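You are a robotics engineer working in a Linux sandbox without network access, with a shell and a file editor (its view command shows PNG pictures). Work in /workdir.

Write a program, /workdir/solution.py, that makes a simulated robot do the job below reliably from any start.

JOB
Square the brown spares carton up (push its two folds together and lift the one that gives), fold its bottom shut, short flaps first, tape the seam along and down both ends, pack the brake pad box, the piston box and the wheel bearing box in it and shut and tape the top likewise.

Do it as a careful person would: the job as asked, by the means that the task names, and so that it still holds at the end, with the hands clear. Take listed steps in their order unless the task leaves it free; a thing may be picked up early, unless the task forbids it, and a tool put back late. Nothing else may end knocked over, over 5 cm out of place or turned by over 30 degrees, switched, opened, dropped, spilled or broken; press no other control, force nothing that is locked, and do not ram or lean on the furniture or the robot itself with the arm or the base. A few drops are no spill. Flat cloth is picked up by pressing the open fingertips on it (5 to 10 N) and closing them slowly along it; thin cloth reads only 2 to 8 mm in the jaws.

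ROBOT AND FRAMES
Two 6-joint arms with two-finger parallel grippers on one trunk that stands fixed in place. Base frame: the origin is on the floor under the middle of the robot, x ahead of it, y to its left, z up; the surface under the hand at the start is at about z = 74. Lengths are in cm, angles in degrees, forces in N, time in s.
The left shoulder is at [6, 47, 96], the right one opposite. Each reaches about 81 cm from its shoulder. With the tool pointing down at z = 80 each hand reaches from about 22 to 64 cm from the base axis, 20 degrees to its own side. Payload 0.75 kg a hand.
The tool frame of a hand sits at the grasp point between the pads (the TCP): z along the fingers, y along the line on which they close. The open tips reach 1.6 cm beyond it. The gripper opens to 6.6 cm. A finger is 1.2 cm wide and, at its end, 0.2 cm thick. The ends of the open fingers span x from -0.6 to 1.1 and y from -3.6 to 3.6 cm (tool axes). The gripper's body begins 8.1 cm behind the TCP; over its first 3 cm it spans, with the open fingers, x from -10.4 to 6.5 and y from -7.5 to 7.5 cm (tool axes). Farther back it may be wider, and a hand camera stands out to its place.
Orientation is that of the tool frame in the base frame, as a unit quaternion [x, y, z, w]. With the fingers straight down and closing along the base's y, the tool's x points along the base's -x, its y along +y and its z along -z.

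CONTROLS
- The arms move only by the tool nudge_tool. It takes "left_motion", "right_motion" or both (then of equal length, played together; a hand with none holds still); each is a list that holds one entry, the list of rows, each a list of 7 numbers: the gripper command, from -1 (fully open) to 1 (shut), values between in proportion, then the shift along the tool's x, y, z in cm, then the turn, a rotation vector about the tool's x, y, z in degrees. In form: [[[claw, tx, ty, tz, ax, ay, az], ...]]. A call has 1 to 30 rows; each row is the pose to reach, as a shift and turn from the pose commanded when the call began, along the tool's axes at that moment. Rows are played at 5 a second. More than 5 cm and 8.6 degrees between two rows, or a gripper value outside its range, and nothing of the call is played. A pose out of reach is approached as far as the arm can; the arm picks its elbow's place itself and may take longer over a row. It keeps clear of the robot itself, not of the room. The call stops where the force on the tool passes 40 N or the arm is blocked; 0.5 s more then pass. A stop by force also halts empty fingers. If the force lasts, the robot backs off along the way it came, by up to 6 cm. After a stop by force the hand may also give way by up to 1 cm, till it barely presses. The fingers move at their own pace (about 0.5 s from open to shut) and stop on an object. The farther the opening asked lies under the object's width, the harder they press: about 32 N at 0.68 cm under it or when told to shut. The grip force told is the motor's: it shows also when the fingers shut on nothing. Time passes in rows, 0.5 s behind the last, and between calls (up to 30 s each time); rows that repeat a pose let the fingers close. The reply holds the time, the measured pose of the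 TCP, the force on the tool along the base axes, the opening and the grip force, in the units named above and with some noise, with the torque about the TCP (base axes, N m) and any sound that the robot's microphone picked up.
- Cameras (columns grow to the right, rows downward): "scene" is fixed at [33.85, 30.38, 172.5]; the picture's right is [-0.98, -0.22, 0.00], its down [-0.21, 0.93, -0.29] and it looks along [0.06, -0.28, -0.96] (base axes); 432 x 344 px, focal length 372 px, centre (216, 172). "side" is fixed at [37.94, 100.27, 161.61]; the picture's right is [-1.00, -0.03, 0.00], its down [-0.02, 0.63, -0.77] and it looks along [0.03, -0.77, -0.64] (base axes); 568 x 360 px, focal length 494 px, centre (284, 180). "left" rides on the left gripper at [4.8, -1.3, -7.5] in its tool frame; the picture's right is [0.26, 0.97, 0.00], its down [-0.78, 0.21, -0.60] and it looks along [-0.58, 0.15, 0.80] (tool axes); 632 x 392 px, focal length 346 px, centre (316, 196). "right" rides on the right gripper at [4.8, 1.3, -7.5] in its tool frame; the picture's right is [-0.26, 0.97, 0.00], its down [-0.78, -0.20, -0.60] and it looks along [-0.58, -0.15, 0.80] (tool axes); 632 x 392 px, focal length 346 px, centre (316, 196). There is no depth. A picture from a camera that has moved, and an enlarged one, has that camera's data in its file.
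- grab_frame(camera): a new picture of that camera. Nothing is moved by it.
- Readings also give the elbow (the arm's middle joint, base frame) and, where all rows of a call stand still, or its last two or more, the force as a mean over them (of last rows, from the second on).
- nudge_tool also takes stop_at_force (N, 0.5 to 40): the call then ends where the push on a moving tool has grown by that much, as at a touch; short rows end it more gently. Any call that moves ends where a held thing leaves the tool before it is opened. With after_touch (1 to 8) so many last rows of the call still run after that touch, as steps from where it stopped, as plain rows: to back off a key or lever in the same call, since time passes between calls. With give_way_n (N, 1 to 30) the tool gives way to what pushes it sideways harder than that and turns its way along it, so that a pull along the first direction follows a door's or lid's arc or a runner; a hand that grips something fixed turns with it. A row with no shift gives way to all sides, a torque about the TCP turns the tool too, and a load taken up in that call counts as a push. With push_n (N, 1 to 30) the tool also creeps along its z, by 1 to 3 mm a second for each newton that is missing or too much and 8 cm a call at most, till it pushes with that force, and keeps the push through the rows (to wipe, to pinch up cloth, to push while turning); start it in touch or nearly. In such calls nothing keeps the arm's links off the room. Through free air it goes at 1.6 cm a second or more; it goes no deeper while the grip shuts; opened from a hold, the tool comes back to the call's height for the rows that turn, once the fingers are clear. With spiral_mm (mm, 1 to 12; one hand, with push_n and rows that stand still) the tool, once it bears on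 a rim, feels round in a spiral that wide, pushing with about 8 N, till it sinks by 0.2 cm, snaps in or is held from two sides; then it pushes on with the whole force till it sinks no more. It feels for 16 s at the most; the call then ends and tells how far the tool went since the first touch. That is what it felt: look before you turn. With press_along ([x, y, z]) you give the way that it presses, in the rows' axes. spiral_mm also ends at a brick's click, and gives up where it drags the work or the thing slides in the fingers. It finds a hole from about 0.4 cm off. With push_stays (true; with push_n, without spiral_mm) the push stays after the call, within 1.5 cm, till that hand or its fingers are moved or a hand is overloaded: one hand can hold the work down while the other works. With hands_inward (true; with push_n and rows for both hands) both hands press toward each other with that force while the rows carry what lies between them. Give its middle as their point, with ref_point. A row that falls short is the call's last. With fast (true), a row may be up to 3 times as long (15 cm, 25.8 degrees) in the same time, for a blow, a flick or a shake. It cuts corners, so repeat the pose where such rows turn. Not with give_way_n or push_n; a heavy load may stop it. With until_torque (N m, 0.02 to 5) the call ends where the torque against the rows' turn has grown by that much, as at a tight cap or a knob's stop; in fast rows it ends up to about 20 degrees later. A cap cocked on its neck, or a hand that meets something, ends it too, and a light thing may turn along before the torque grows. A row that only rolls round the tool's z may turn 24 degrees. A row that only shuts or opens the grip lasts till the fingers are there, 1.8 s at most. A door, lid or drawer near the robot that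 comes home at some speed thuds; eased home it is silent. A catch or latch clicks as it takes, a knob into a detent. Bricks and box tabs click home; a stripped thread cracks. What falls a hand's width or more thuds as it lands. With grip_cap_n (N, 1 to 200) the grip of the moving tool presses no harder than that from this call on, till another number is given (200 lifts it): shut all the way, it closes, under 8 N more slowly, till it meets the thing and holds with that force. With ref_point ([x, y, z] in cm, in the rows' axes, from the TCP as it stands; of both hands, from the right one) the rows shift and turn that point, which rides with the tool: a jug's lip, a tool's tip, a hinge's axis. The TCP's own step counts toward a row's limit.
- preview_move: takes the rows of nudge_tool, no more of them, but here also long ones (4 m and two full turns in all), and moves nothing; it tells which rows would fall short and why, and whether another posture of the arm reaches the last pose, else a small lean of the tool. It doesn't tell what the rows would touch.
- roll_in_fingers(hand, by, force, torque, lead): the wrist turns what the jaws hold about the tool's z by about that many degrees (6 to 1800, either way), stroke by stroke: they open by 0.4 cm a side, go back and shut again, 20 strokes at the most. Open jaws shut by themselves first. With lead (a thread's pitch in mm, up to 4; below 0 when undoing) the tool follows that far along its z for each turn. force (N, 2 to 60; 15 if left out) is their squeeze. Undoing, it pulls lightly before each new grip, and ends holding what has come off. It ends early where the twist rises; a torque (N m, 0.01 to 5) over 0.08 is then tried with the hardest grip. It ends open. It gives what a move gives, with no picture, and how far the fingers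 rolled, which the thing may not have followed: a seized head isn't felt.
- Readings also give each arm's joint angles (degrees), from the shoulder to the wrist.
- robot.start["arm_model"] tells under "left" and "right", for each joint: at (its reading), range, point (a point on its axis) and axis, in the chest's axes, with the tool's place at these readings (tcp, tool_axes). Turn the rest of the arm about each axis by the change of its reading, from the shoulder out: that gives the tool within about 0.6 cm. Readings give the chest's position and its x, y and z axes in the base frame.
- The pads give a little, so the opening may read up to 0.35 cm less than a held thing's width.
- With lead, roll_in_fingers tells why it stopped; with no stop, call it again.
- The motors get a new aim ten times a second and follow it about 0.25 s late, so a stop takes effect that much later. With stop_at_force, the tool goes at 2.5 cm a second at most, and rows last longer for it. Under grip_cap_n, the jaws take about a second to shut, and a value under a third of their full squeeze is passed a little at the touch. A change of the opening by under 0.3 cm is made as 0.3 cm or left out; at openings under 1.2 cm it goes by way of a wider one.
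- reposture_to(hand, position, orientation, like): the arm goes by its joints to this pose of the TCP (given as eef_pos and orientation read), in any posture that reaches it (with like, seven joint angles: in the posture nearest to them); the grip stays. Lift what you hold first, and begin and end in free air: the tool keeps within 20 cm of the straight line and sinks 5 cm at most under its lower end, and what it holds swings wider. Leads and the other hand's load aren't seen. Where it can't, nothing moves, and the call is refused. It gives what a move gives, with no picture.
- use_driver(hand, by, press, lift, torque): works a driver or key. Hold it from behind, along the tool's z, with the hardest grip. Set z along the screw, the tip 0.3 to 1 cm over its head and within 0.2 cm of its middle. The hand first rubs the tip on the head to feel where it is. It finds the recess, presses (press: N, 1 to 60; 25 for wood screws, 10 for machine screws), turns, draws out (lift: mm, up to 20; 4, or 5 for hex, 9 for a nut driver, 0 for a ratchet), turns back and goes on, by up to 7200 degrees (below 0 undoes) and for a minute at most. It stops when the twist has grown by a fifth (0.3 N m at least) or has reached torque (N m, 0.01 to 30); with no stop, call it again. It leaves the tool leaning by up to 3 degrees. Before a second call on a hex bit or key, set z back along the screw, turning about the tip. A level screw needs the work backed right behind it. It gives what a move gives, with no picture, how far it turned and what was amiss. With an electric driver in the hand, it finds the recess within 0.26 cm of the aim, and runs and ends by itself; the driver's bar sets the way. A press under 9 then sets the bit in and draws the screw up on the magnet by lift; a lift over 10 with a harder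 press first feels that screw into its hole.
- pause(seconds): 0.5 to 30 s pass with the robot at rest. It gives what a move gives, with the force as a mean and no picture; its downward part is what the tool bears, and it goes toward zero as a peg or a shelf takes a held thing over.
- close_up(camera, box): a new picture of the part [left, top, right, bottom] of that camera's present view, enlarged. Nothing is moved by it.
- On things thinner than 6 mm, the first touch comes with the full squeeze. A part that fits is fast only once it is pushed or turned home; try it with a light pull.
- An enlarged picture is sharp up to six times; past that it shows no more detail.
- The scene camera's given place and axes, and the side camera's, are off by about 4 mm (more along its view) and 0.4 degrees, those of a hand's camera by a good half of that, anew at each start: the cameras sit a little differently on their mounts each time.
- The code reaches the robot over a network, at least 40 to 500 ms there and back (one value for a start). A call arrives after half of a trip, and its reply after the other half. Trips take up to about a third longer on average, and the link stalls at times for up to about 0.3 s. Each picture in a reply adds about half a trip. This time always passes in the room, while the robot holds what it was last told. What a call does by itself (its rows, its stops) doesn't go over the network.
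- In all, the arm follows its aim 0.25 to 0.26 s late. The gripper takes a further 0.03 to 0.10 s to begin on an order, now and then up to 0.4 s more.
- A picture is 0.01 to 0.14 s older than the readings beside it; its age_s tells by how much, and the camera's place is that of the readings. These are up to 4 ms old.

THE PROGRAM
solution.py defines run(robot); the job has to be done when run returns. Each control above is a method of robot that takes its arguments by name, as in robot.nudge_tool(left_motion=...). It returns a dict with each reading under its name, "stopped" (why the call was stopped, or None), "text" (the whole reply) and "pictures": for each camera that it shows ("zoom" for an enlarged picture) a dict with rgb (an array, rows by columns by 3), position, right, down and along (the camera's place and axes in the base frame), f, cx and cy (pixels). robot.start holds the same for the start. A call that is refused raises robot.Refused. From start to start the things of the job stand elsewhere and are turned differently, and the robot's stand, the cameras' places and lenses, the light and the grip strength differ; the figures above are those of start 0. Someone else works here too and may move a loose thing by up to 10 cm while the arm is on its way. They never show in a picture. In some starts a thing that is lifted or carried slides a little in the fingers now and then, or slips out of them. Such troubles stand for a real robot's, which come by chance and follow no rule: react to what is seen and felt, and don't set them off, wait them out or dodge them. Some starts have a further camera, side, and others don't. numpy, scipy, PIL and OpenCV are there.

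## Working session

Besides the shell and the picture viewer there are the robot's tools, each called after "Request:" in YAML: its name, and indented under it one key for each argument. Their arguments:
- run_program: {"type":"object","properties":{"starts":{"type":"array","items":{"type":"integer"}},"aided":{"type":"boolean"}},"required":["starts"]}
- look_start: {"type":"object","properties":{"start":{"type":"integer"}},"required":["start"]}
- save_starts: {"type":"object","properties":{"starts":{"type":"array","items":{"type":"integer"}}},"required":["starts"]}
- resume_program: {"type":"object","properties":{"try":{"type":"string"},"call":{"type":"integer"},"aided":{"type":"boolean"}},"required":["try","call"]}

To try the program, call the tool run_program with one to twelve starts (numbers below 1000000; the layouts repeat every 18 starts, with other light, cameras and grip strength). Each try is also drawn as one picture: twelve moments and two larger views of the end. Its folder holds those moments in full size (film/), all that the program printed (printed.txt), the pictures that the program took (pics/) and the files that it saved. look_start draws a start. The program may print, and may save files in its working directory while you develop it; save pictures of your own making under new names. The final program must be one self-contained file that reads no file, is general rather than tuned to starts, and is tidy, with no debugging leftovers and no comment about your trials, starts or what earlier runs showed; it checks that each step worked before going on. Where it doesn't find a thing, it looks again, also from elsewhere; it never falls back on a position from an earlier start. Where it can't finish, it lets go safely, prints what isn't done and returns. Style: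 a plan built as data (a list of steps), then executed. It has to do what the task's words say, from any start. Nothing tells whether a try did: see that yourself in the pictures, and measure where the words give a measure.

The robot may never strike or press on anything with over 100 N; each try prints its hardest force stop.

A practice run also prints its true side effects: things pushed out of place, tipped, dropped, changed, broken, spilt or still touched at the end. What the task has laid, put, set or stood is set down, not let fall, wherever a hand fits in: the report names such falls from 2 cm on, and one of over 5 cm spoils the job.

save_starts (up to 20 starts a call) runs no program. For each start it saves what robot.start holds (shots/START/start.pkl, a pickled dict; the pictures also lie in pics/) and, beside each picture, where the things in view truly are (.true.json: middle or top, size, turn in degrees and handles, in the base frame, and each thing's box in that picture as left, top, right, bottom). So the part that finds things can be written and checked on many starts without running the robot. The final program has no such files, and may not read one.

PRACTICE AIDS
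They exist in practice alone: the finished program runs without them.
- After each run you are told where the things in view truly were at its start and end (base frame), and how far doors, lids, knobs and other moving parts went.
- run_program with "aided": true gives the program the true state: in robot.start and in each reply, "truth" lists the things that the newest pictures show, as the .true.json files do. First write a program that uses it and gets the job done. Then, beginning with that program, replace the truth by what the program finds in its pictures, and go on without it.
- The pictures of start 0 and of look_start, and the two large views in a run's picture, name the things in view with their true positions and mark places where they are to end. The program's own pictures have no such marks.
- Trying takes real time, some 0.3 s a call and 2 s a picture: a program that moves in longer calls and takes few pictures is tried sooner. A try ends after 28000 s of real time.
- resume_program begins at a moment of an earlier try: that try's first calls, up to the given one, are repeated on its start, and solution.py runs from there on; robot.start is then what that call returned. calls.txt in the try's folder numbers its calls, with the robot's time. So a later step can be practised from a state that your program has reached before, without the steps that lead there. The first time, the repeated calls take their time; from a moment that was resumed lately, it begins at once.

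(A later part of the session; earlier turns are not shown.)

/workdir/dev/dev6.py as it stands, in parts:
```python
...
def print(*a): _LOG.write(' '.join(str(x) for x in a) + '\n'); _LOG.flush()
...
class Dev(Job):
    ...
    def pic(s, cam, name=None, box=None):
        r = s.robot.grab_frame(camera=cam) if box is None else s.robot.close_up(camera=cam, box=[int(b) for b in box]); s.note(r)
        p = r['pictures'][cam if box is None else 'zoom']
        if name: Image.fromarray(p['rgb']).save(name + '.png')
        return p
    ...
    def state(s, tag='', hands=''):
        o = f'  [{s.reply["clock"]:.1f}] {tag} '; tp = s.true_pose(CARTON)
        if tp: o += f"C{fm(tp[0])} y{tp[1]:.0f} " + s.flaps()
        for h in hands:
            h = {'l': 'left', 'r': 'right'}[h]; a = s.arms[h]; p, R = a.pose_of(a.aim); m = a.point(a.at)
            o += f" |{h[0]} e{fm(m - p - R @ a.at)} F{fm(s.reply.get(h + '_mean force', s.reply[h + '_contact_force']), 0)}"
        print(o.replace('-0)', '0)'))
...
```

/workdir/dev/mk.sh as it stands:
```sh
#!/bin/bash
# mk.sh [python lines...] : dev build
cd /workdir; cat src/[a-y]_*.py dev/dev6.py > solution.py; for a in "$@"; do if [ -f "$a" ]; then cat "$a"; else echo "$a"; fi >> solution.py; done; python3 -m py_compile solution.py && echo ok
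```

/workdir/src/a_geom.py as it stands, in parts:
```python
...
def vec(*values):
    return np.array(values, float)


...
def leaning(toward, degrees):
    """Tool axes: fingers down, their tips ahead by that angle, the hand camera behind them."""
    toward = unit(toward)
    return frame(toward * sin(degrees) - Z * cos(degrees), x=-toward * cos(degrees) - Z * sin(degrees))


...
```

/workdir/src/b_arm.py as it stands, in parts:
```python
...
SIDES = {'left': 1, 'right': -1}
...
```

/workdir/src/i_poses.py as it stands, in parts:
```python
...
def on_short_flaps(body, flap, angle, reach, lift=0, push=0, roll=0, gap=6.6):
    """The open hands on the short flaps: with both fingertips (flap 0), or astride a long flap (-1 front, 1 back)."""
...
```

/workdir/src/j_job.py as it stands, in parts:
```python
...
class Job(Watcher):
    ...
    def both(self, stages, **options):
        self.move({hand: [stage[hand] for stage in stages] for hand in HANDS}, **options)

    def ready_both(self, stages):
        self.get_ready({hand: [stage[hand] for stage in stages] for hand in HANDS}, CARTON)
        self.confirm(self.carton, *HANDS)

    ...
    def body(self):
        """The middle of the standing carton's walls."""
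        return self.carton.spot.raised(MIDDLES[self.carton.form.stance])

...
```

Request:
resume_program:
  try: "102_start3"
  call: 158
  aided: true

```text
start 3: the program ran to its end; ended at 361 s after 25 calls; force stops 0; side effects: spares carton left bottom is still touched; spares carton right bottom is still touched; spares carton front bottom is still touched; picture: runs/103_start3/film.png
truly, at the start (base frame, cm): brown spares carton middle [39.0, -11.1, 74.2], turned -85.0 degrees; brake pad box middle [31.1, 6.3, 75.5], turned -100.0 degrees; brown spares carton inside top [34.6, -11.5, 81.8], turned -85.0 degrees; piston box middle [51.5, 17.2, 76.6], turned 5.0 degrees; wheel bearing box middle [51.8, 4.7, 75.4], turned -7.0 degrees; brown spares carton back bottom flap middle [31.5, -26.8, 75.1], turned to 0.0 degrees (shut 90.0, open 0.0); brown spares carton front bottom flap middle [30.2, -11.9, 74.2], turned to 0.0 degrees (shut 90.0, open 0.0); brown spares carton left bottom flap middle [30.3, -8.8, 74.8], turned to 0.0 degrees (shut 90.0, open 0.0); brown spares carton back wall middle [40.4, -26.0, 75.1], turned to 178.0 degrees (shut 90.0, open 0.0); brown spares carton left wall middle [38.8, -8.1, 74.8], turned to 2.0 degrees (shut 90.0, open 0.0); brown spares carton right bottom flap middle [32.2, -29.8, 74.4], turned to -0.0 degrees (shut 90.0, open 0.0); brown spares carton right wall middle [40.7, -29.0, 74.4], turned to 2.0 degrees (shut 90.0, open 0.0); brown spares carton left top flap middle [47.2, -7.3, 74.8], turned to 0.0 degrees (shut 90.0, open 0.0); brown spares carton back top flap middle [49.2, -25.2, 75.1], turned to 0.0 degrees (shut 90.0, open 0.0); brown spares carton front top flap middle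 [47.9, -10.3, 74.2], turned to 0.0 degrees (shut 90.0, open 0.0); brown spares carton right top flap middle [49.1, -28.2, 74.4], turned to -0.0 degrees (shut 90.0, open 0.0)
truly, at the end (base frame, cm): brown spares carton middle [32.6, -0.7, 86.6], turned -59.0 degrees; brake pad box middle [35.0, 32.1, 75.5], turned 180.0 degrees; brown spares carton inside top [39.2, 3.2, 91.1], turned -59.0 degrees; piston box middle [51.6, 18.1, 76.6], turned -1.0 degrees; wheel bearing box middle [63.6, 15.7, 75.4], turned -31.0 degrees; brown spares carton right bottom flap middle [45.6, -9.3, 95.1], turned to 3.2 degrees (shut 90.0, open 0.0); brown spares carton left bottom flap middle [34.9, 8.6, 95.1], turned to 4.8 degrees (shut 90.0, open 0.0); brown spares carton right wall middle [45.7, -9.5, 86.6], turned to 61.5 degrees (shut 90.0, open 0.0); brown spares carton left wall middle [34.9, 8.9, 86.6], turned to 61.5 degrees (shut 90.0, open 0.0); brown spares carton back bottom flap middle [47.9, 0.1, 95.5], turned to 0.0 degrees (shut 90.0, open 0.0); brown spares carton front bottom flap middle [32.6, -0.7, 95.5], turned to 0.0 degrees (shut 90.0, open 0.0); brown spares carton back wall middle [47.9, 0.1, 86.6], turned to 118.5 degrees (shut 90.0, open 0.0); brown spares carton right top flap middle [45.6, -9.5, 78.2], turned to -0.0 degrees (shut 90.0, open 0.0); brown spares carton left top flap middle [34.9, 8.9, 78.2], turned to 0.0 degrees (shut 90.0, open 0.0); brown spares carton back top flap middle [47.9, 0.1, 77.8], turned to 0.3 degrees (shut 90.0, open 0.0); brown spares carton front top flap middle [32.7, -0.7, 77.8], turned to 0.4 degrees (shut 90.0, open 0.0)
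truly, parts that move: brown spares carton back bottom flap turns from 90 (shut) to 0 (open) degrees: 0 at the start, 0 to 0 on the way, 0 at the end; brown spares carton front bottom flap turns from 90 (shut) to 0 (open) degrees: 0 at the start, 0 to 0 on the way, 0 at the end; brown spares carton left bottom flap turns from 90 (shut) to 0 (open) degrees: 0 at the start, 0 to 7.1 on the way, 4.8 at the end; brown spares carton back wall turns from 90 (shut) to 0 (open) degrees: 178 at the start, 45.7 to 178 on the way, 118.5 at the end; brown spares carton left wall turns from 90 (shut) to 0 (open) degrees: 2 at the start, 2 to 134.3 on the way, 61.5 at the end; brown spares carton right bottom flap turns from 90 (shut) to 0 (open) degrees: -0 at the start, -0 to 7.2 on the way, 3.2 at the end; brown spares carton right wall turns from 90 (shut) to 0 (open) degrees: 2 at the start, 2 to 134.3 on the way, 61.5 at the end; brown spares carton left top flap turns from 90 (shut) to 0 (open) degrees: 0 at the start, 0 to 0 on the way, 0 at the end
```

```bash
cd /workdir && grep " a[0-9]" runs/103_start3/log.txt | sed 's/ t(.*) |l/ |l/' | cut -c1-150
```

```text
  [348.5] a0 0.7 C(40.1 -0.2 86.6) y-87 W(85) b(0 0 0 0) |l e(0.0 -0.2 0.0) F(-5 3 1) |r e(-0.1 -0.2 -0.1) F(-4 -2 0)
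  [350.1] a0 0.3 C(40.0 -0.4 86.6) y-85 W(85) b(1 1 0 0) |l e(0.0 -0.0 0.1) F(-5 3 0) |r e(-0.0 -0.3 -0.2) F(-3 -3 -1)
  [351.7] a0 0 C(40.0 -0.3 86.6) y-84 W(85) b(2 3 0 0) |l e(0.1 0.1 0.0) F(-4 4 0) |r e(0.1 -0.3 -0.1) F(-3 -3 1)
  [353.2] a4 0 C(40.0 -0.3 86.6) y-84 W(85) b(5 4 0 0) |l e(0.3 0.2 0.2) F(-3 5 1) |r e(0.2 -0.5 -0.2) F(-4 -5 0)
  [354.8] a8 0 C(41.5 -0.2 86.6) y-73 W(74) b(6 5 0 0) |l e(0.4 0.4 0.2) F(-4 4 1) |r e(0.4 -0.5 -0.1) F(-3 -4 0)
  [356.4] a12 0 C(41.0 -0.3 86.6) y-65 W(67) b(5 5 0 0) |l e(0.2 0.1 0.0) F(-3 3 1) |r e(0.2 -0.4 -0.1) F(-4 -4 0)
  [357.7] a12 0 C(41.0 -0.3 86.6) y-64 W(66) b(5 4 0 0) |l e(0.2 0.1 0.0) F(-3 4 1) |r e(0.3 -0.3 -0.1) F(-3 -3 0)
  [359.1] a12 0 C(41.0 -0.3 86.6) y-64 W(66) b(5 4 0 0) |l e(0.2 0.1 0.1) F(-3 4 0) |r e(0.3 -0.3 -0.1) F(-3 -4 1)
  [360.5] a16 0 C(40.2 -0.3 86.6) y-59 W(62) b(5 3 0 0) |l e(0.2 0.1 0.0) F(-3 4 1) |r e(0.3 -0.4 -0.1) F(-3 -3 1)
```

```bash
cd /workdir && cat > dev/x3.py <<'EOF'
_k = int(open('/workdir/tmp/counter').read()); open('/workdir/tmp/counter', 'w').write(str(_k + 1))
def _cs(s):
    lean, speed = VARS[_k]; print('VAR', lean, speed)
    def at(a, reach, lift=0, push=0, sh=0):
        w = on_short_flaps(s.body, 0, a, reach, lift, push)
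        return {h: v._replace(R=leaning(SIDES[h] * s.body.along, lean), p=v.p + sh * SIDES[h] * s.body.across, at=vec(0.5 if lean > 80 else 0.1, 0, 1.7)) for h, v in w.items()}
    come = [at(0, 5.5, 4.5), at(0, 5.5, 1.5), at(0, 5.5)]
    s.ready_both(come + [at(45, 5.5)])
    s.both(come[1:2], speed=0.8)
    def log(t): s.pic('scene'); s.state(' a' + t, 'lr')
    if speed < 1:
        s.both([at(2, 5.5)], speed=0.3); log('2')
        for sh in (0.7, 1.4, 0.7):
            s.both([at(2, 5.5, sh=sh)], speed=0.3); log(f'2 sh{sh}')
        for a in (8, 16, 30):
            s.both([at(a, 5.5, sh=0.7)], speed=speed); log(str(a))
    else:
        s.both([at(0, 5.5, 0.3)], speed=0.5); log('0')
        s.both([at(25, 5.5, 0, 3), at(50, 5.5, 0, 3)], speed=speed); log('50')
    raise SystemError
Dev.crease_shorts = _cs
EOF
echo 0 > tmp/counter; dev/mk.sh "FROM='102_start3'" "UNTIL=5" "TRIES=1" "VARS=[(55,.5),(86,.5),(55,3)]" dev/x3.py
```

```text
ok
```

Request:
resume_program:
  try: "102_start3"
  call: 158
  aided: true

```text
start 3: the program ran to its end; ended at 361 s after 22 calls; force stops 0; side effects: spares carton back bottom is still touched; spares carton right bottom is still touched; spares carton left bottom is still touched; spares carton front bottom is still touched; picture: runs/104_start3/film.png
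truly, at the start (base frame, cm): brown spares carton middle [39.0, -11.1, 74.2], turned -85.0 degrees; brake pad box middle [31.1, 6.3, 75.5], turned -100.0 degrees; brown spares carton inside top [34.6, -11.5, 81.8], turned -85.0 degrees; piston box middle [51.5, 17.2, 76.6], turned 5.0 degrees; wheel bearing box middle [51.8, 4.7, 75.4], turned -7.0 degrees; brown spares carton back bottom flap middle [31.5, -26.8, 75.1], turned to 0.0 degrees (shut 90.0, open 0.0); brown spares carton front bottom flap middle [30.2, -11.9, 74.2], turned to 0.0 degrees (shut 90.0, open 0.0); brown spares carton left bottom flap middle [30.3, -8.8, 74.8], turned to 0.0 degrees (shut 90.0, open 0.0); brown spares carton back wall middle [40.4, -26.0, 75.1], turned to 178.0 degrees (shut 90.0, open 0.0); brown spares carton left wall middle [38.8, -8.1, 74.8], turned to 2.0 degrees (shut 90.0, open 0.0); brown spares carton right bottom flap middle [32.2, -29.8, 74.4], turned to -0.0 degrees (shut 90.0, open 0.0); brown spares carton right wall middle [40.7, -29.0, 74.4], turned to 2.0 degrees (shut 90.0, open 0.0); brown spares carton left top flap middle [47.2, -7.3, 74.8], turned to 0.0 degrees (shut 90.0, open 0.0); brown spares carton back top flap middle [49.2, -25.2, 75.1], turned to 0.0 degrees (shut 90.0, open 0.0); brown spares carton front top flap middle [47.9, -10.3, 74.2], turned to 0.0 degrees (shut 90.0, open 0.0); brown spares carton right top flap middle [49.1, -28.2, 74.4], turned to -0.0 degrees (shut 90.0, open 0.0)
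truly, at the end (base frame, cm): brown spares carton middle [29.8, -1.6, 86.6], turned -47.0 degrees; brake pad box middle [35.0, 32.1, 75.5], turned 180.0 degrees; brown spares carton inside top [35.4, 3.6, 91.1], turned -47.0 degrees; piston box middle [51.6, 18.1, 76.6], turned -1.0 degrees; wheel bearing box middle [63.6, 15.7, 75.4], turned -31.0 degrees; brown spares carton right bottom flap middle [44.5, -8.3, 95.1], turned to 2.4 degrees (shut 90.0, open 0.0); brown spares carton back bottom flap middle [44.9, 0.5, 95.5], turned to -0.1 degrees (shut 90.0, open 0.0); brown spares carton right wall middle [44.5, -8.5, 86.6], turned to 54.2 degrees (shut 90.0, open 0.0); brown spares carton left bottom flap middle [30.2, 7.2, 95.1], turned to 2.0 degrees (shut 90.0, open 0.0); brown spares carton front bottom flap middle [29.8, -1.7, 95.5], turned to -0.2 degrees (shut 90.0, open 0.0); brown spares carton back wall middle [44.9, 0.5, 86.6], turned to 125.8 degrees (shut 90.0, open 0.0); brown spares carton left wall middle [30.2, 7.3, 86.6], turned to 54.2 degrees (shut 90.0, open 0.0); brown spares carton right top flap middle [44.5, -8.5, 78.2], turned to -0.0 degrees (shut 90.0, open 0.0); brown spares carton back top flap middle [44.9, 0.5, 77.8], turned to 0.2 degrees (shut 90.0, open 0.0); brown spares carton left top flap middle [30.2, 7.3, 78.2], turned to 0.0 degrees (shut 90.0, open 0.0); brown spares carton front top flap middle [29.8, -1.6, 77.8], turned to 0.4 degrees (shut 90.0, open 0.0)
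truly, parts that move: brown spares carton back bottom flap turns from 90 (shut) to 0 (open) degrees: 0 at the start, -0.1 to 0 on the way, -0.1 at the end; brown spares carton front bottom flap turns from 90 (shut) to 0 (open) degrees: 0 at the start, -0.2 to 0 on the way, -0.2 at the end; brown spares carton left bottom flap turns from 90 (shut) to 0 (open) degrees: 0 at the start, 0 to 5 on the way, 2 at the end; brown spares carton back wall turns from 90 (shut) to 0 (open) degrees: 178 at the start, 94.5 to 178 on the way, 125.8 at the end; brown spares carton left wall turns from 90 (shut) to 0 (open) degrees: 2 at the start, 2 to 85.5 on the way, 54.2 at the end; brown spares carton right bottom flap turns from 90 (shut) to 0 (open) degrees: -0 at the start, -0 to 5 on the way, 2.4 at the end; brown spares carton right wall turns from 90 (shut) to 0 (open) degrees: 2 at the start, 2 to 85.5 on the way, 54.2 at the end; brown spares carton left top flap turns from 90 (shut) to 0 (open) degrees: 0 at the start, 0 to 0 on the way, 0 at the end
```

Request:
resume_program:
  try: "102_start3"
  call: 158
  aided: true

```text
start 3: the program ran to its end; ended at 363 s after 22 calls; force stops 0; side effects: spares carton left bottom is still touched; spares carton right bottom is still touched; picture: runs/105_start3/film.png
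truly, at the start (base frame, cm): brown spares carton middle [39.0, -11.1, 74.2], turned -85.0 degrees; brake pad box middle [31.1, 6.3, 75.5], turned -100.0 degrees; brown spares carton inside top [34.6, -11.5, 81.8], turned -85.0 degrees; piston box middle [51.5, 17.2, 76.6], turned 5.0 degrees; wheel bearing box middle [51.8, 4.7, 75.4], turned -7.0 degrees; brown spares carton back bottom flap middle [31.5, -26.8, 75.1], turned to 0.0 degrees (shut 90.0, open 0.0); brown spares carton front bottom flap middle [30.2, -11.9, 74.2], turned to 0.0 degrees (shut 90.0, open 0.0); brown spares carton left bottom flap middle [30.3, -8.8, 74.8], turned to 0.0 degrees (shut 90.0, open 0.0); brown spares carton back wall middle [40.4, -26.0, 75.1], turned to 178.0 degrees (shut 90.0, open 0.0); brown spares carton left wall middle [38.8, -8.1, 74.8], turned to 2.0 degrees (shut 90.0, open 0.0); brown spares carton right bottom flap middle [32.2, -29.8, 74.4], turned to -0.0 degrees (shut 90.0, open 0.0); brown spares carton right wall middle [40.7, -29.0, 74.4], turned to 2.0 degrees (shut 90.0, open 0.0); brown spares carton left top flap middle [47.2, -7.3, 74.8], turned to 0.0 degrees (shut 90.0, open 0.0); brown spares carton back top flap middle [49.2, -25.2, 75.1], turned to 0.0 degrees (shut 90.0, open 0.0); brown spares carton front top flap middle [47.9, -10.3, 74.2], turned to 0.0 degrees (shut 90.0, open 0.0); brown spares carton right top flap middle [49.1, -28.2, 74.4], turned to -0.0 degrees (shut 90.0, open 0.0)
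truly, at the end (base frame, cm): brown spares carton middle [33.6, -0.3, 86.6], turned -89.0 degrees; brake pad box middle [35.0, 32.1, 75.5], turned 180.0 degrees; brown spares carton inside top [41.3, -0.2, 91.1], turned -89.0 degrees; piston box middle [51.6, 18.1, 76.6], turned -1.0 degrees; wheel bearing box middle [63.6, 15.7, 75.4], turned -31.0 degrees; brown spares carton right bottom flap middle [41.4, -9.3, 94.8], turned to 24.3 degrees (shut 90.0, open 0.0); brown spares carton left bottom flap middle [41.2, 8.8, 94.8], turned to 24.8 degrees (shut 90.0, open 0.0); brown spares carton right wall middle [41.4, -10.9, 86.6], turned to 89.9 degrees (shut 90.0, open 0.0); brown spares carton left wall middle [41.2, 10.4, 86.6], turned to 89.9 degrees (shut 90.0, open 0.0); brown spares carton back bottom flap middle [49.0, -0.2, 95.5], turned to 0.0 degrees (shut 90.0, open 0.0); brown spares carton front bottom flap middle [33.6, -0.3, 95.5], turned to 0.0 degrees (shut 90.0, open 0.0); brown spares carton back wall middle [49.0, -0.2, 86.6], turned to 90.1 degrees (shut 90.0, open 0.0); brown spares carton right top flap middle [41.4, -10.9, 78.2], turned to -0.0 degrees (shut 90.0, open 0.0); brown spares carton back top flap middle [48.8, -0.2, 77.8], turned to 2.7 degrees (shut 90.0, open 0.0); brown spares carton front top flap middle [33.6, -0.3, 77.8], turned to -0.1 degrees (shut 90.0, open 0.0); leaflet middle [78.1, -15.9, 87.3], turned -77.0 degrees
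truly, parts that move: brown spares carton back bottom flap turns from 90 (shut) to 0 (open) degrees: 0 at the start, 0 to 0 on the way, 0 at the end; brown spares carton front bottom flap turns from 90 (shut) to 0 (open) degrees: 0 at the start, 0 to 0 on the way, 0 at the end; brown spares carton left bottom flap turns from 90 (shut) to 0 (open) degrees: 0 at the start, 0 to 24.8 on the way, 24.8 at the end; brown spares carton back wall turns from 90 (shut) to 0 (open) degrees: 178 at the start, 90.1 to 178 on the way, 90.1 at the end; brown spares carton left wall turns from 90 (shut) to 0 (open) degrees: 2 at the start, 2 to 89.9 on the way, 89.9 at the end; brown spares carton right bottom flap turns from 90 (shut) to 0 (open) degrees: -0 at the start, -0 to 24.3 on the way, 24.3 at the end; brown spares carton right wall turns from 90 (shut) to 0 (open) degrees: 2 at the start, 2 to 89.9 on the way, 89.9 at the end; brown spares carton left top flap turns from 90 (shut) to 0 (open) degrees: 0 at the start, 0 to 0 on the way, 0 at the end
```

Request:
resume_program:
  try: "102_start3"
  call: 158
  aided: true

```text
start 3: the program ran to its end; ended at 351 s after 12 calls; force stops 0; side effects: spares carton back bottom is still touched; spares carton right bottom is still touched; spares carton front bottom is still touched; picture: runs/106_start3/film.png
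truly, at the start (base frame, cm): brown spares carton middle [39.0, -11.1, 74.2], turned -85.0 degrees; brake pad box middle [31.1, 6.3, 75.5], turned -100.0 degrees; brown spares carton inside top [34.6, -11.5, 81.8], turned -85.0 degrees; piston box middle [51.5, 17.2, 76.6], turned 5.0 degrees; wheel bearing box middle [51.8, 4.7, 75.4], turned -7.0 degrees; brown spares carton back bottom flap middle [31.5, -26.8, 75.1], turned to 0.0 degrees (shut 90.0, open 0.0); brown spares carton front bottom flap middle [30.2, -11.9, 74.2], turned to 0.0 degrees (shut 90.0, open 0.0); brown spares carton left bottom flap middle [30.3, -8.8, 74.8], turned to 0.0 degrees (shut 90.0, open 0.0); brown spares carton back wall middle [40.4, -26.0, 75.1], turned to 178.0 degrees (shut 90.0, open 0.0); brown spares carton left wall middle [38.8, -8.1, 74.8], turned to 2.0 degrees (shut 90.0, open 0.0); brown spares carton right bottom flap middle [32.2, -29.8, 74.4], turned to -0.0 degrees (shut 90.0, open 0.0); brown spares carton right wall middle [40.7, -29.0, 74.4], turned to 2.0 degrees (shut 90.0, open 0.0); brown spares carton left top flap middle [47.2, -7.3, 74.8], turned to 0.0 degrees (shut 90.0, open 0.0); brown spares carton back top flap middle [49.2, -25.2, 75.1], turned to 0.0 degrees (shut 90.0, open 0.0); brown spares carton front top flap middle [47.9, -10.3, 74.2], turned to 0.0 degrees (shut 90.0, open 0.0); brown spares carton right top flap middle [49.1, -28.2, 74.4], turned to -0.0 degrees (shut 90.0, open 0.0)
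truly, at the end (base frame, cm): brown spares carton middle [27.3, -2.3, 86.6], turned -27.0 degrees; brake pad box middle [35.0, 32.1, 75.5], turned 180.0 degrees; brown spares carton inside top [30.7, 4.5, 91.1], turned -27.0 degrees; piston box middle [51.6, 18.1, 76.6], turned -1.0 degrees; wheel bearing box middle [63.6, 15.7, 75.4], turned -31.0 degrees; brown spares carton back bottom flap middle [41.6, 3.0, 95.5], turned to -0.1 degrees (shut 90.0, open 0.0); brown spares carton right bottom flap middle [43.8, -4.4, 95.1], turned to 2.3 degrees (shut 90.0, open 0.0); brown spares carton back wall middle [41.6, 3.0, 86.6], turned to 134.0 degrees (shut 90.0, open 0.0); brown spares carton right wall middle [43.9, -4.5, 86.6], turned to 46.0 degrees (shut 90.0, open 0.0); brown spares carton front bottom flap middle [27.2, -2.4, 95.5], turned to -2.0 degrees (shut 90.0, open 0.0); brown spares carton left bottom flap middle [25.1, 5.0, 95.1], turned to 4.2 degrees (shut 90.0, open 0.0); brown spares carton left wall middle [25.0, 5.2, 86.6], turned to 46.0 degrees (shut 90.0, open 0.0); brown spares carton right top flap middle [43.9, -4.5, 78.2], turned to -0.0 degrees (shut 90.0, open 0.0); brown spares carton back top flap middle [41.6, 3.0, 77.8], turned to 0.2 degrees (shut 90.0, open 0.0); brown spares carton front top flap middle [27.3, -2.3, 77.8], turned to 0.2 degrees (shut 90.0, open 0.0); leaflet middle [78.1, -15.9, 87.3], turned -77.0 degrees
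truly, parts that move: brown spares carton back bottom flap turns from 90 (shut) to 0 (open) degrees: 0 at the start, -0.2 to 0 on the way, -0.1 at the end; brown spares carton front bottom flap turns from 90 (shut) to 0 (open) degrees: 0 at the start, -2 to 0 on the way, -2 at the end; brown spares carton left bottom flap turns from 90 (shut) to 0 (open) degrees: 0 at the start, 0 to 4.2 on the way, 4.2 at the end; brown spares carton back wall turns from 90 (shut) to 0 (open) degrees: 178 at the start, 94.5 to 178 on the way, 134 at the end; brown spares carton left wall turns from 90 (shut) to 0 (open) degrees: 2 at the start, 2 to 85.5 on the way, 46 at the end; brown spares carton right bottom flap turns from 90 (shut) to 0 (open) degrees: -0 at the start, -0 to 2.4 on the way, 2.3 at the end; brown spares carton right wall turns from 90 (shut) to 0 (open) degrees: 2 at the start, 2 to 85.5 on the way, 46 at the end; brown spares carton left top flap turns from 90 (shut) to 0 (open) degrees: 0 at the start, 0 to 0 on the way, 0 at the end
```

```bash
cd /workdir && grep -h " a[0-9]\|VAR" runs/10[456]_start3/log.txt | sed 's/ t(.*) |l/ |l/' | cut -c1-150; cat tmp/counter
```

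```text
VAR 55 0.5
  [350.0]  a2 C(40.0 -0.3 86.6) y-84 W(85) b(2 2 0 0) |l e(0.2 0.0 0.2) F(-4 3 0) |r e(0.1 -0.3 0.1) F(-4 -4 0)
  [351.7]  a2 sh0.7 C(40.0 -0.3 86.6) y-84 W(85) b(3 2 0 0) |l e(0.0 -0.0 0.2) F(-5 1 0) |r e(-0.1 -0.2 -0.1) F(4 1 -1)
  [353.4]  a2 sh1.4 C(40.0 -0.3 86.6) y-84 W(85) b(3 2 0 0) |l e(0.1 -0.0 0.2) F(-4 2 0) |r e(0.1 -0.2 0.0) F(5 2 -2)
  [355.1]  a2 sh0.7 C(40.0 -0.3 86.6) y-84 W(85) b(2 2 0 0) |l e(0.2 0.0 -0.0) F(5 -2 0) |r e(-0.1 -0.2 0.1) F(-4 -2 0)
  [356.7]  a8 C(40.0 -0.3 86.6) y-84 W(84) b(5 5 0 0) |l e(0.3 0.4 0.1) F(-3 4 1) |r e(0.2 -0.5 0.0) F(-3 -4 1)
  [358.3]  a16 C(39.4 -0.3 86.6) y-63 W(64) b(5 4 0 0) |l e(0.3 0.2 0.2) F(-4 4 1) |r e(0.1 -0.3 0.2) F(-2 -4 0)
  [360.0]  a30 C(37.4 -0.6 86.6) y-47 W(54) b(2 2 0 0) |l e(0.0 -0.1 0.2) F(-3 5 0) |r e(0.2 -0.4 0.0) F(-4 -3 0)
VAR 86 0.5
  [352.5]  a2 C(40.6 -0.2 86.6) y-88 W(86) b(2 2 0 0) |l e(0.2 0.1 0.1) F(-4 3 1) |r e(0.2 -0.2 0.1) F(-4 -3 1)
  [354.2]  a2 sh0.7 C(40.6 -0.2 86.6) y-90 W(87) b(2 2 0 0) |l e(0.1 0.1 0.0) F(-4 2 1) |r e(0.2 -0.2 0.1) F(5 1 -3)
  [355.9]  a2 sh1.4 C(40.6 -0.2 86.6) y-93 W(89) b(2 2 0 0) |l e(0.2 0.2 0.1) F(-4 3 2) |r e(0.3 -0.2 0.0) F(4 0 -2)
  [357.6]  a2 sh0.7 C(40.6 -0.1 86.6) y-90 W(88) b(2 2 0 0) |l e(0.3 0.1 0.1) F(5 -2 -3) |r e(0.1 -0.0 0.1) F(-3 -1 1)
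  [359.1]  a8 C(40.8 -0.3 86.6) y-89 W(90) b(4 5 0 0) |l e(0.3 0.3 0.1) F(-5 3 2) |r e(0.4 -0.3 0.1) F(-2 -4 2)
  [360.5]  a16 C(41.1 -0.2 86.6) y-89 W(90) b(11 10 0 0) |l e(0.7 0.6 0.2) F(-4 7 2) |r e(0.6 -0.6 0.2) F(-3 -6 2)
  [362.3]  a30 C(41.3 -0.2 86.6) y-89 W(90) b(25 24 0 0) |l e(0.8 0.8 0.3) F(-4 8 4) |r e(0.8 -0.7 0.3) F(-4 -7 5)
VAR 55 3
  [349.4]  a0 C(40.0 -0.3 86.6) y-86 W(85) b(0 0 0 0) |l e(0.1 -0.1 0.2) F(-4 2 0) |r e(-0.2 -0.1 0.1) F(-4 -2 0)
  [351.0]  a50 C(34.5 0.4 86.6) y-27 W(46) b(4 2 -2 0) |l e(-0.5 -0.2 -0.3) F(-4 2 1) |r e(-0.1 -0.0 -0.0) F(-4 -2 3)
3
```

```bash
cd /workdir && wc -l src/*.py && cat src/i_poses.py && cat dev/x3.py
```

```text
  124 src/a_geom.py
  260 src/b_arm.py
  142 src/c_room.py
  120 src/d_cal.py
   75 src/e_fit.py
   99 src/f_look.py
  114 src/g_things.py
  164 src/h_find.py
   82 src/i_poses.py
  497 src/j_job.py
   28 src/y_plan.py
   11 src/z_run.py
 1716 total

# --------------------------------------------------------------------------- poses of the hands at the work
LEAD = vec(0, 0, 1.7)                       # the front corner of leaning fingertips
PAD = vec(0.8, 0, 1.7)                      # where leaning fingertips bear on something level
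GRIP, NOSE = vec(1.6, 0, 2.9), vec(24.75, 0, 0)     # where the fingers take the gun, and the edge on which it tilts
PIVOT = 105                                 # the gun's angle in the fingers at work


def on_flat(spot, lift=0, push=0):
    """The open fingertips on the middle of the flat carton."""
    return Way(spot.at(up=0.7 + lift), leaning(spot.across, 0), OPEN, -push * Z, TIP)


def at_folds(front, wall, push=0, gap=0, lift=0):
    """Shut fingertips in the two folds of the lying carton, whose walls stand at that angle to its lower long wall."""
    lean, under = np.interp(wall, [20, 90], [24, 40]), np.interp(wall, [FLAT, 12, 60, 90], [-0.1, -0.35, -0.35, 0])
    return {'left': Way(front.at(-10.6 - 0.2 * sin(wall) - gap, 0, sin(lean) - 0.2 + lift), leaning(front.along, lean),
                        SHUT, push * front.along - min(push, 1.5) * Z, LEAD),
            'right': Way(front.at(10.6 + 15 * cos(wall) + gap, 0, 15 * sin(wall) + under + lift), leaning(-front.along, 30),
                         SHUT, -push * front.along, LEAD)}


def past_square(hinge, angle, push=1.5):
    """The left fingertips lift the long wall about its hinge while the right ones pin the short wall upright."""
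    wall = hinge.along * cos(angle) - Z * sin(angle)
    return {'left': Way(hinge.at(up=0.45) - 21.3 * wall, leaning(hinge.along, 54), SHUT, push * wall, LEAD),
            'right': Way(hinge.at(up=15.15), leaning(-hinge.along, 30), SHUT, -7 * Z, LEAD)}


def between_hands(spot, height, roll=0, gap=0, push=0, lean=86):
    """Both hands with spread fingertips on the carton's short walls, rolled about its length."""
    return {hand: Way(spot.at(-side * (10.9 + gap), 0, height), turn(-spot.along, roll) @ leaning(side * spot.along, lean),
                      claw_for(3.3), side * push * spot.along, TIP) for hand, side in SIDES.items()}


def on_short_flaps(body, flap, angle, reach, lift=0, push=0, roll=0, gap=6.6):
    """The open hands on the short flaps: with both fingertips (flap 0), or astride a long flap (-1 front, 1 back)."""
    ways = {}
    for hand, side in SIDES.items():
        inward = side * body.along
        normal, outward = Z * sin(angle) - inward * cos(angle), inward * sin(angle) + Z * cos(angle)
        R = leaning(inward, 55)
        outer = flap * np.sign(R[:, 1] @ body.across)
        ways[hand] = Way(body.at(-side * 10.67, flap * 2.48, 4.7) + reach * outward + (0.3 + lift) * normal,
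                         R @ about_z(outer * roll), claw_for(gap), -push * normal, vec(0.6, -outer * (gap / 2 + 0.1), 1.7))
    return ways


def on_long_flap(body, flap, along, reach, angle, lift=0, push=0):
    """A point on the outside of a long flap, and a push there."""
    inward = -flap * body.across
    normal, outward = Z * sin(angle) - inward * cos(angle), inward * sin(angle) + Z * cos(angle)
    return body.at(along, flap * 7.68, 5.05) + reach * outward + (0.25 + lift) * normal, -push * normal


def holding(body, along=0.3, across=1.3, lift=0, push=15):
    """The shut left fingers, camera up, lying across the seam from the front."""
    skew, lean = (np.interp(across, [-6.2, -1], ends) for ends in ([32, 18], [42, 63]))
    R = leaning(body.along * sin(skew) + body.across * cos(skew), lean) @ about_z(180)
    return Way(body.at(along, across, 5.3 + lift), R, SHUT, -push * Z, LEAD)


def on_gun(spot, grip, tilt, lean, lift=0):
    """The hand at that point of the gun while the gun stands on its nose, tilted up by that angle."""
    return Way(spot.at(*NOSE + about_y(tilt) @ (grip - NOSE) + lift * Z), leaning(spot.along, lean))


def with_roller(hold, body, along, up, slant, push=(0, 0), across=0):
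    """The gun's roller at a place measured from the seam's middle, the handle ahead by the slant; allows for the grip's give."""
    force = push[0] * body.along + push[1] * Z
    u, v = -Z * cos(slant) - body.along * sin(slant), Z * sin(slant) - body.along * cos(slant)
    R = np.column_stack([u, v, cross(u, v)]) @ hold.axes.T
    roller, middle = hold.points(ROLLER), hold.points(GUN_MIDDLE)
    moment = (cross(R @ roller, -force) + cross(R @ middle, -9.81 * GUN_MASS * Z)) @ cross(u, v) / 100
    give = turn(hold.axes[:, 2], np.sign(moment) * np.interp(abs(moment), [0, 0.5, 0.9, 1.3, 2.5], [0, 1.8, 5.5, 7, 8]))
    return Way(body.at(along, across, 5.25 + up), R @ give.T, SHUT, force, give @ roller)


def on_box(spot, lean, ahead, height, tilt=0):
    """Ways to a box along the open fingers, and up with it. A tilt to the side reaches farther."""
    R, p = turn(spot.along, tilt) @ leaning(spot.along, lean), spot.at(ahead, 0, height + 2 * abs(sin(tilt)))
    return [Way(p - 7 * R[:, 2], R, OPEN), Way(p, R), Way(p + 6 * Z, R)]
_k = int(open('/workdir/tmp/counter').read()); open('/workdir/tmp/counter', 'w').write(str(_k + 1))
def _cs(s):
    lean, speed = VARS[_k]; print('VAR', lean, speed)
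    def at(a, reach, lift=0, push=0, sh=0):
        w = on_short_flaps(s.body, 0, a, reach, lift, push)
        return {h: v._replace(R=leaning(SIDES[h] * s.body.along, lean), p=v.p + sh * SIDES[h] * s.body.across, at=vec(0.5 if lean > 80 else 0.1, 0, 1.7)) for h, v in w.items()}
    come = [at(0, 5.5, 4.5), at(0, 5.5, 1.5), at(0, 5.5)]
    s.ready_both(come + [at(45, 5.5)])
    s.both(come[1:2], speed=0.8)
    def log(t): s.pic('scene'); s.state(' a' + t, 'lr')
    if speed < 1:
        s.both([at(2, 5.5)], speed=0.3); log('2')
        for sh in (0.7, 1.4, 0.7):
            s.both([at(2, 5.5, sh=sh)], speed=0.3); log(f'2 sh{sh}')
        for a in (8, 16, 30):
            s.both([at(a, 5.5, sh=0.7)], speed=speed); log(str(a))
    else:
        s.both([at(0, 5.5, 0.3)], speed=0.5); log('0')
        s.both([at(25, 5.5, 0, 3), at(50, 5.5, 0, 3)], speed=speed); log('50')
    raise SystemError
Dev.crease_shorts = _cs
```

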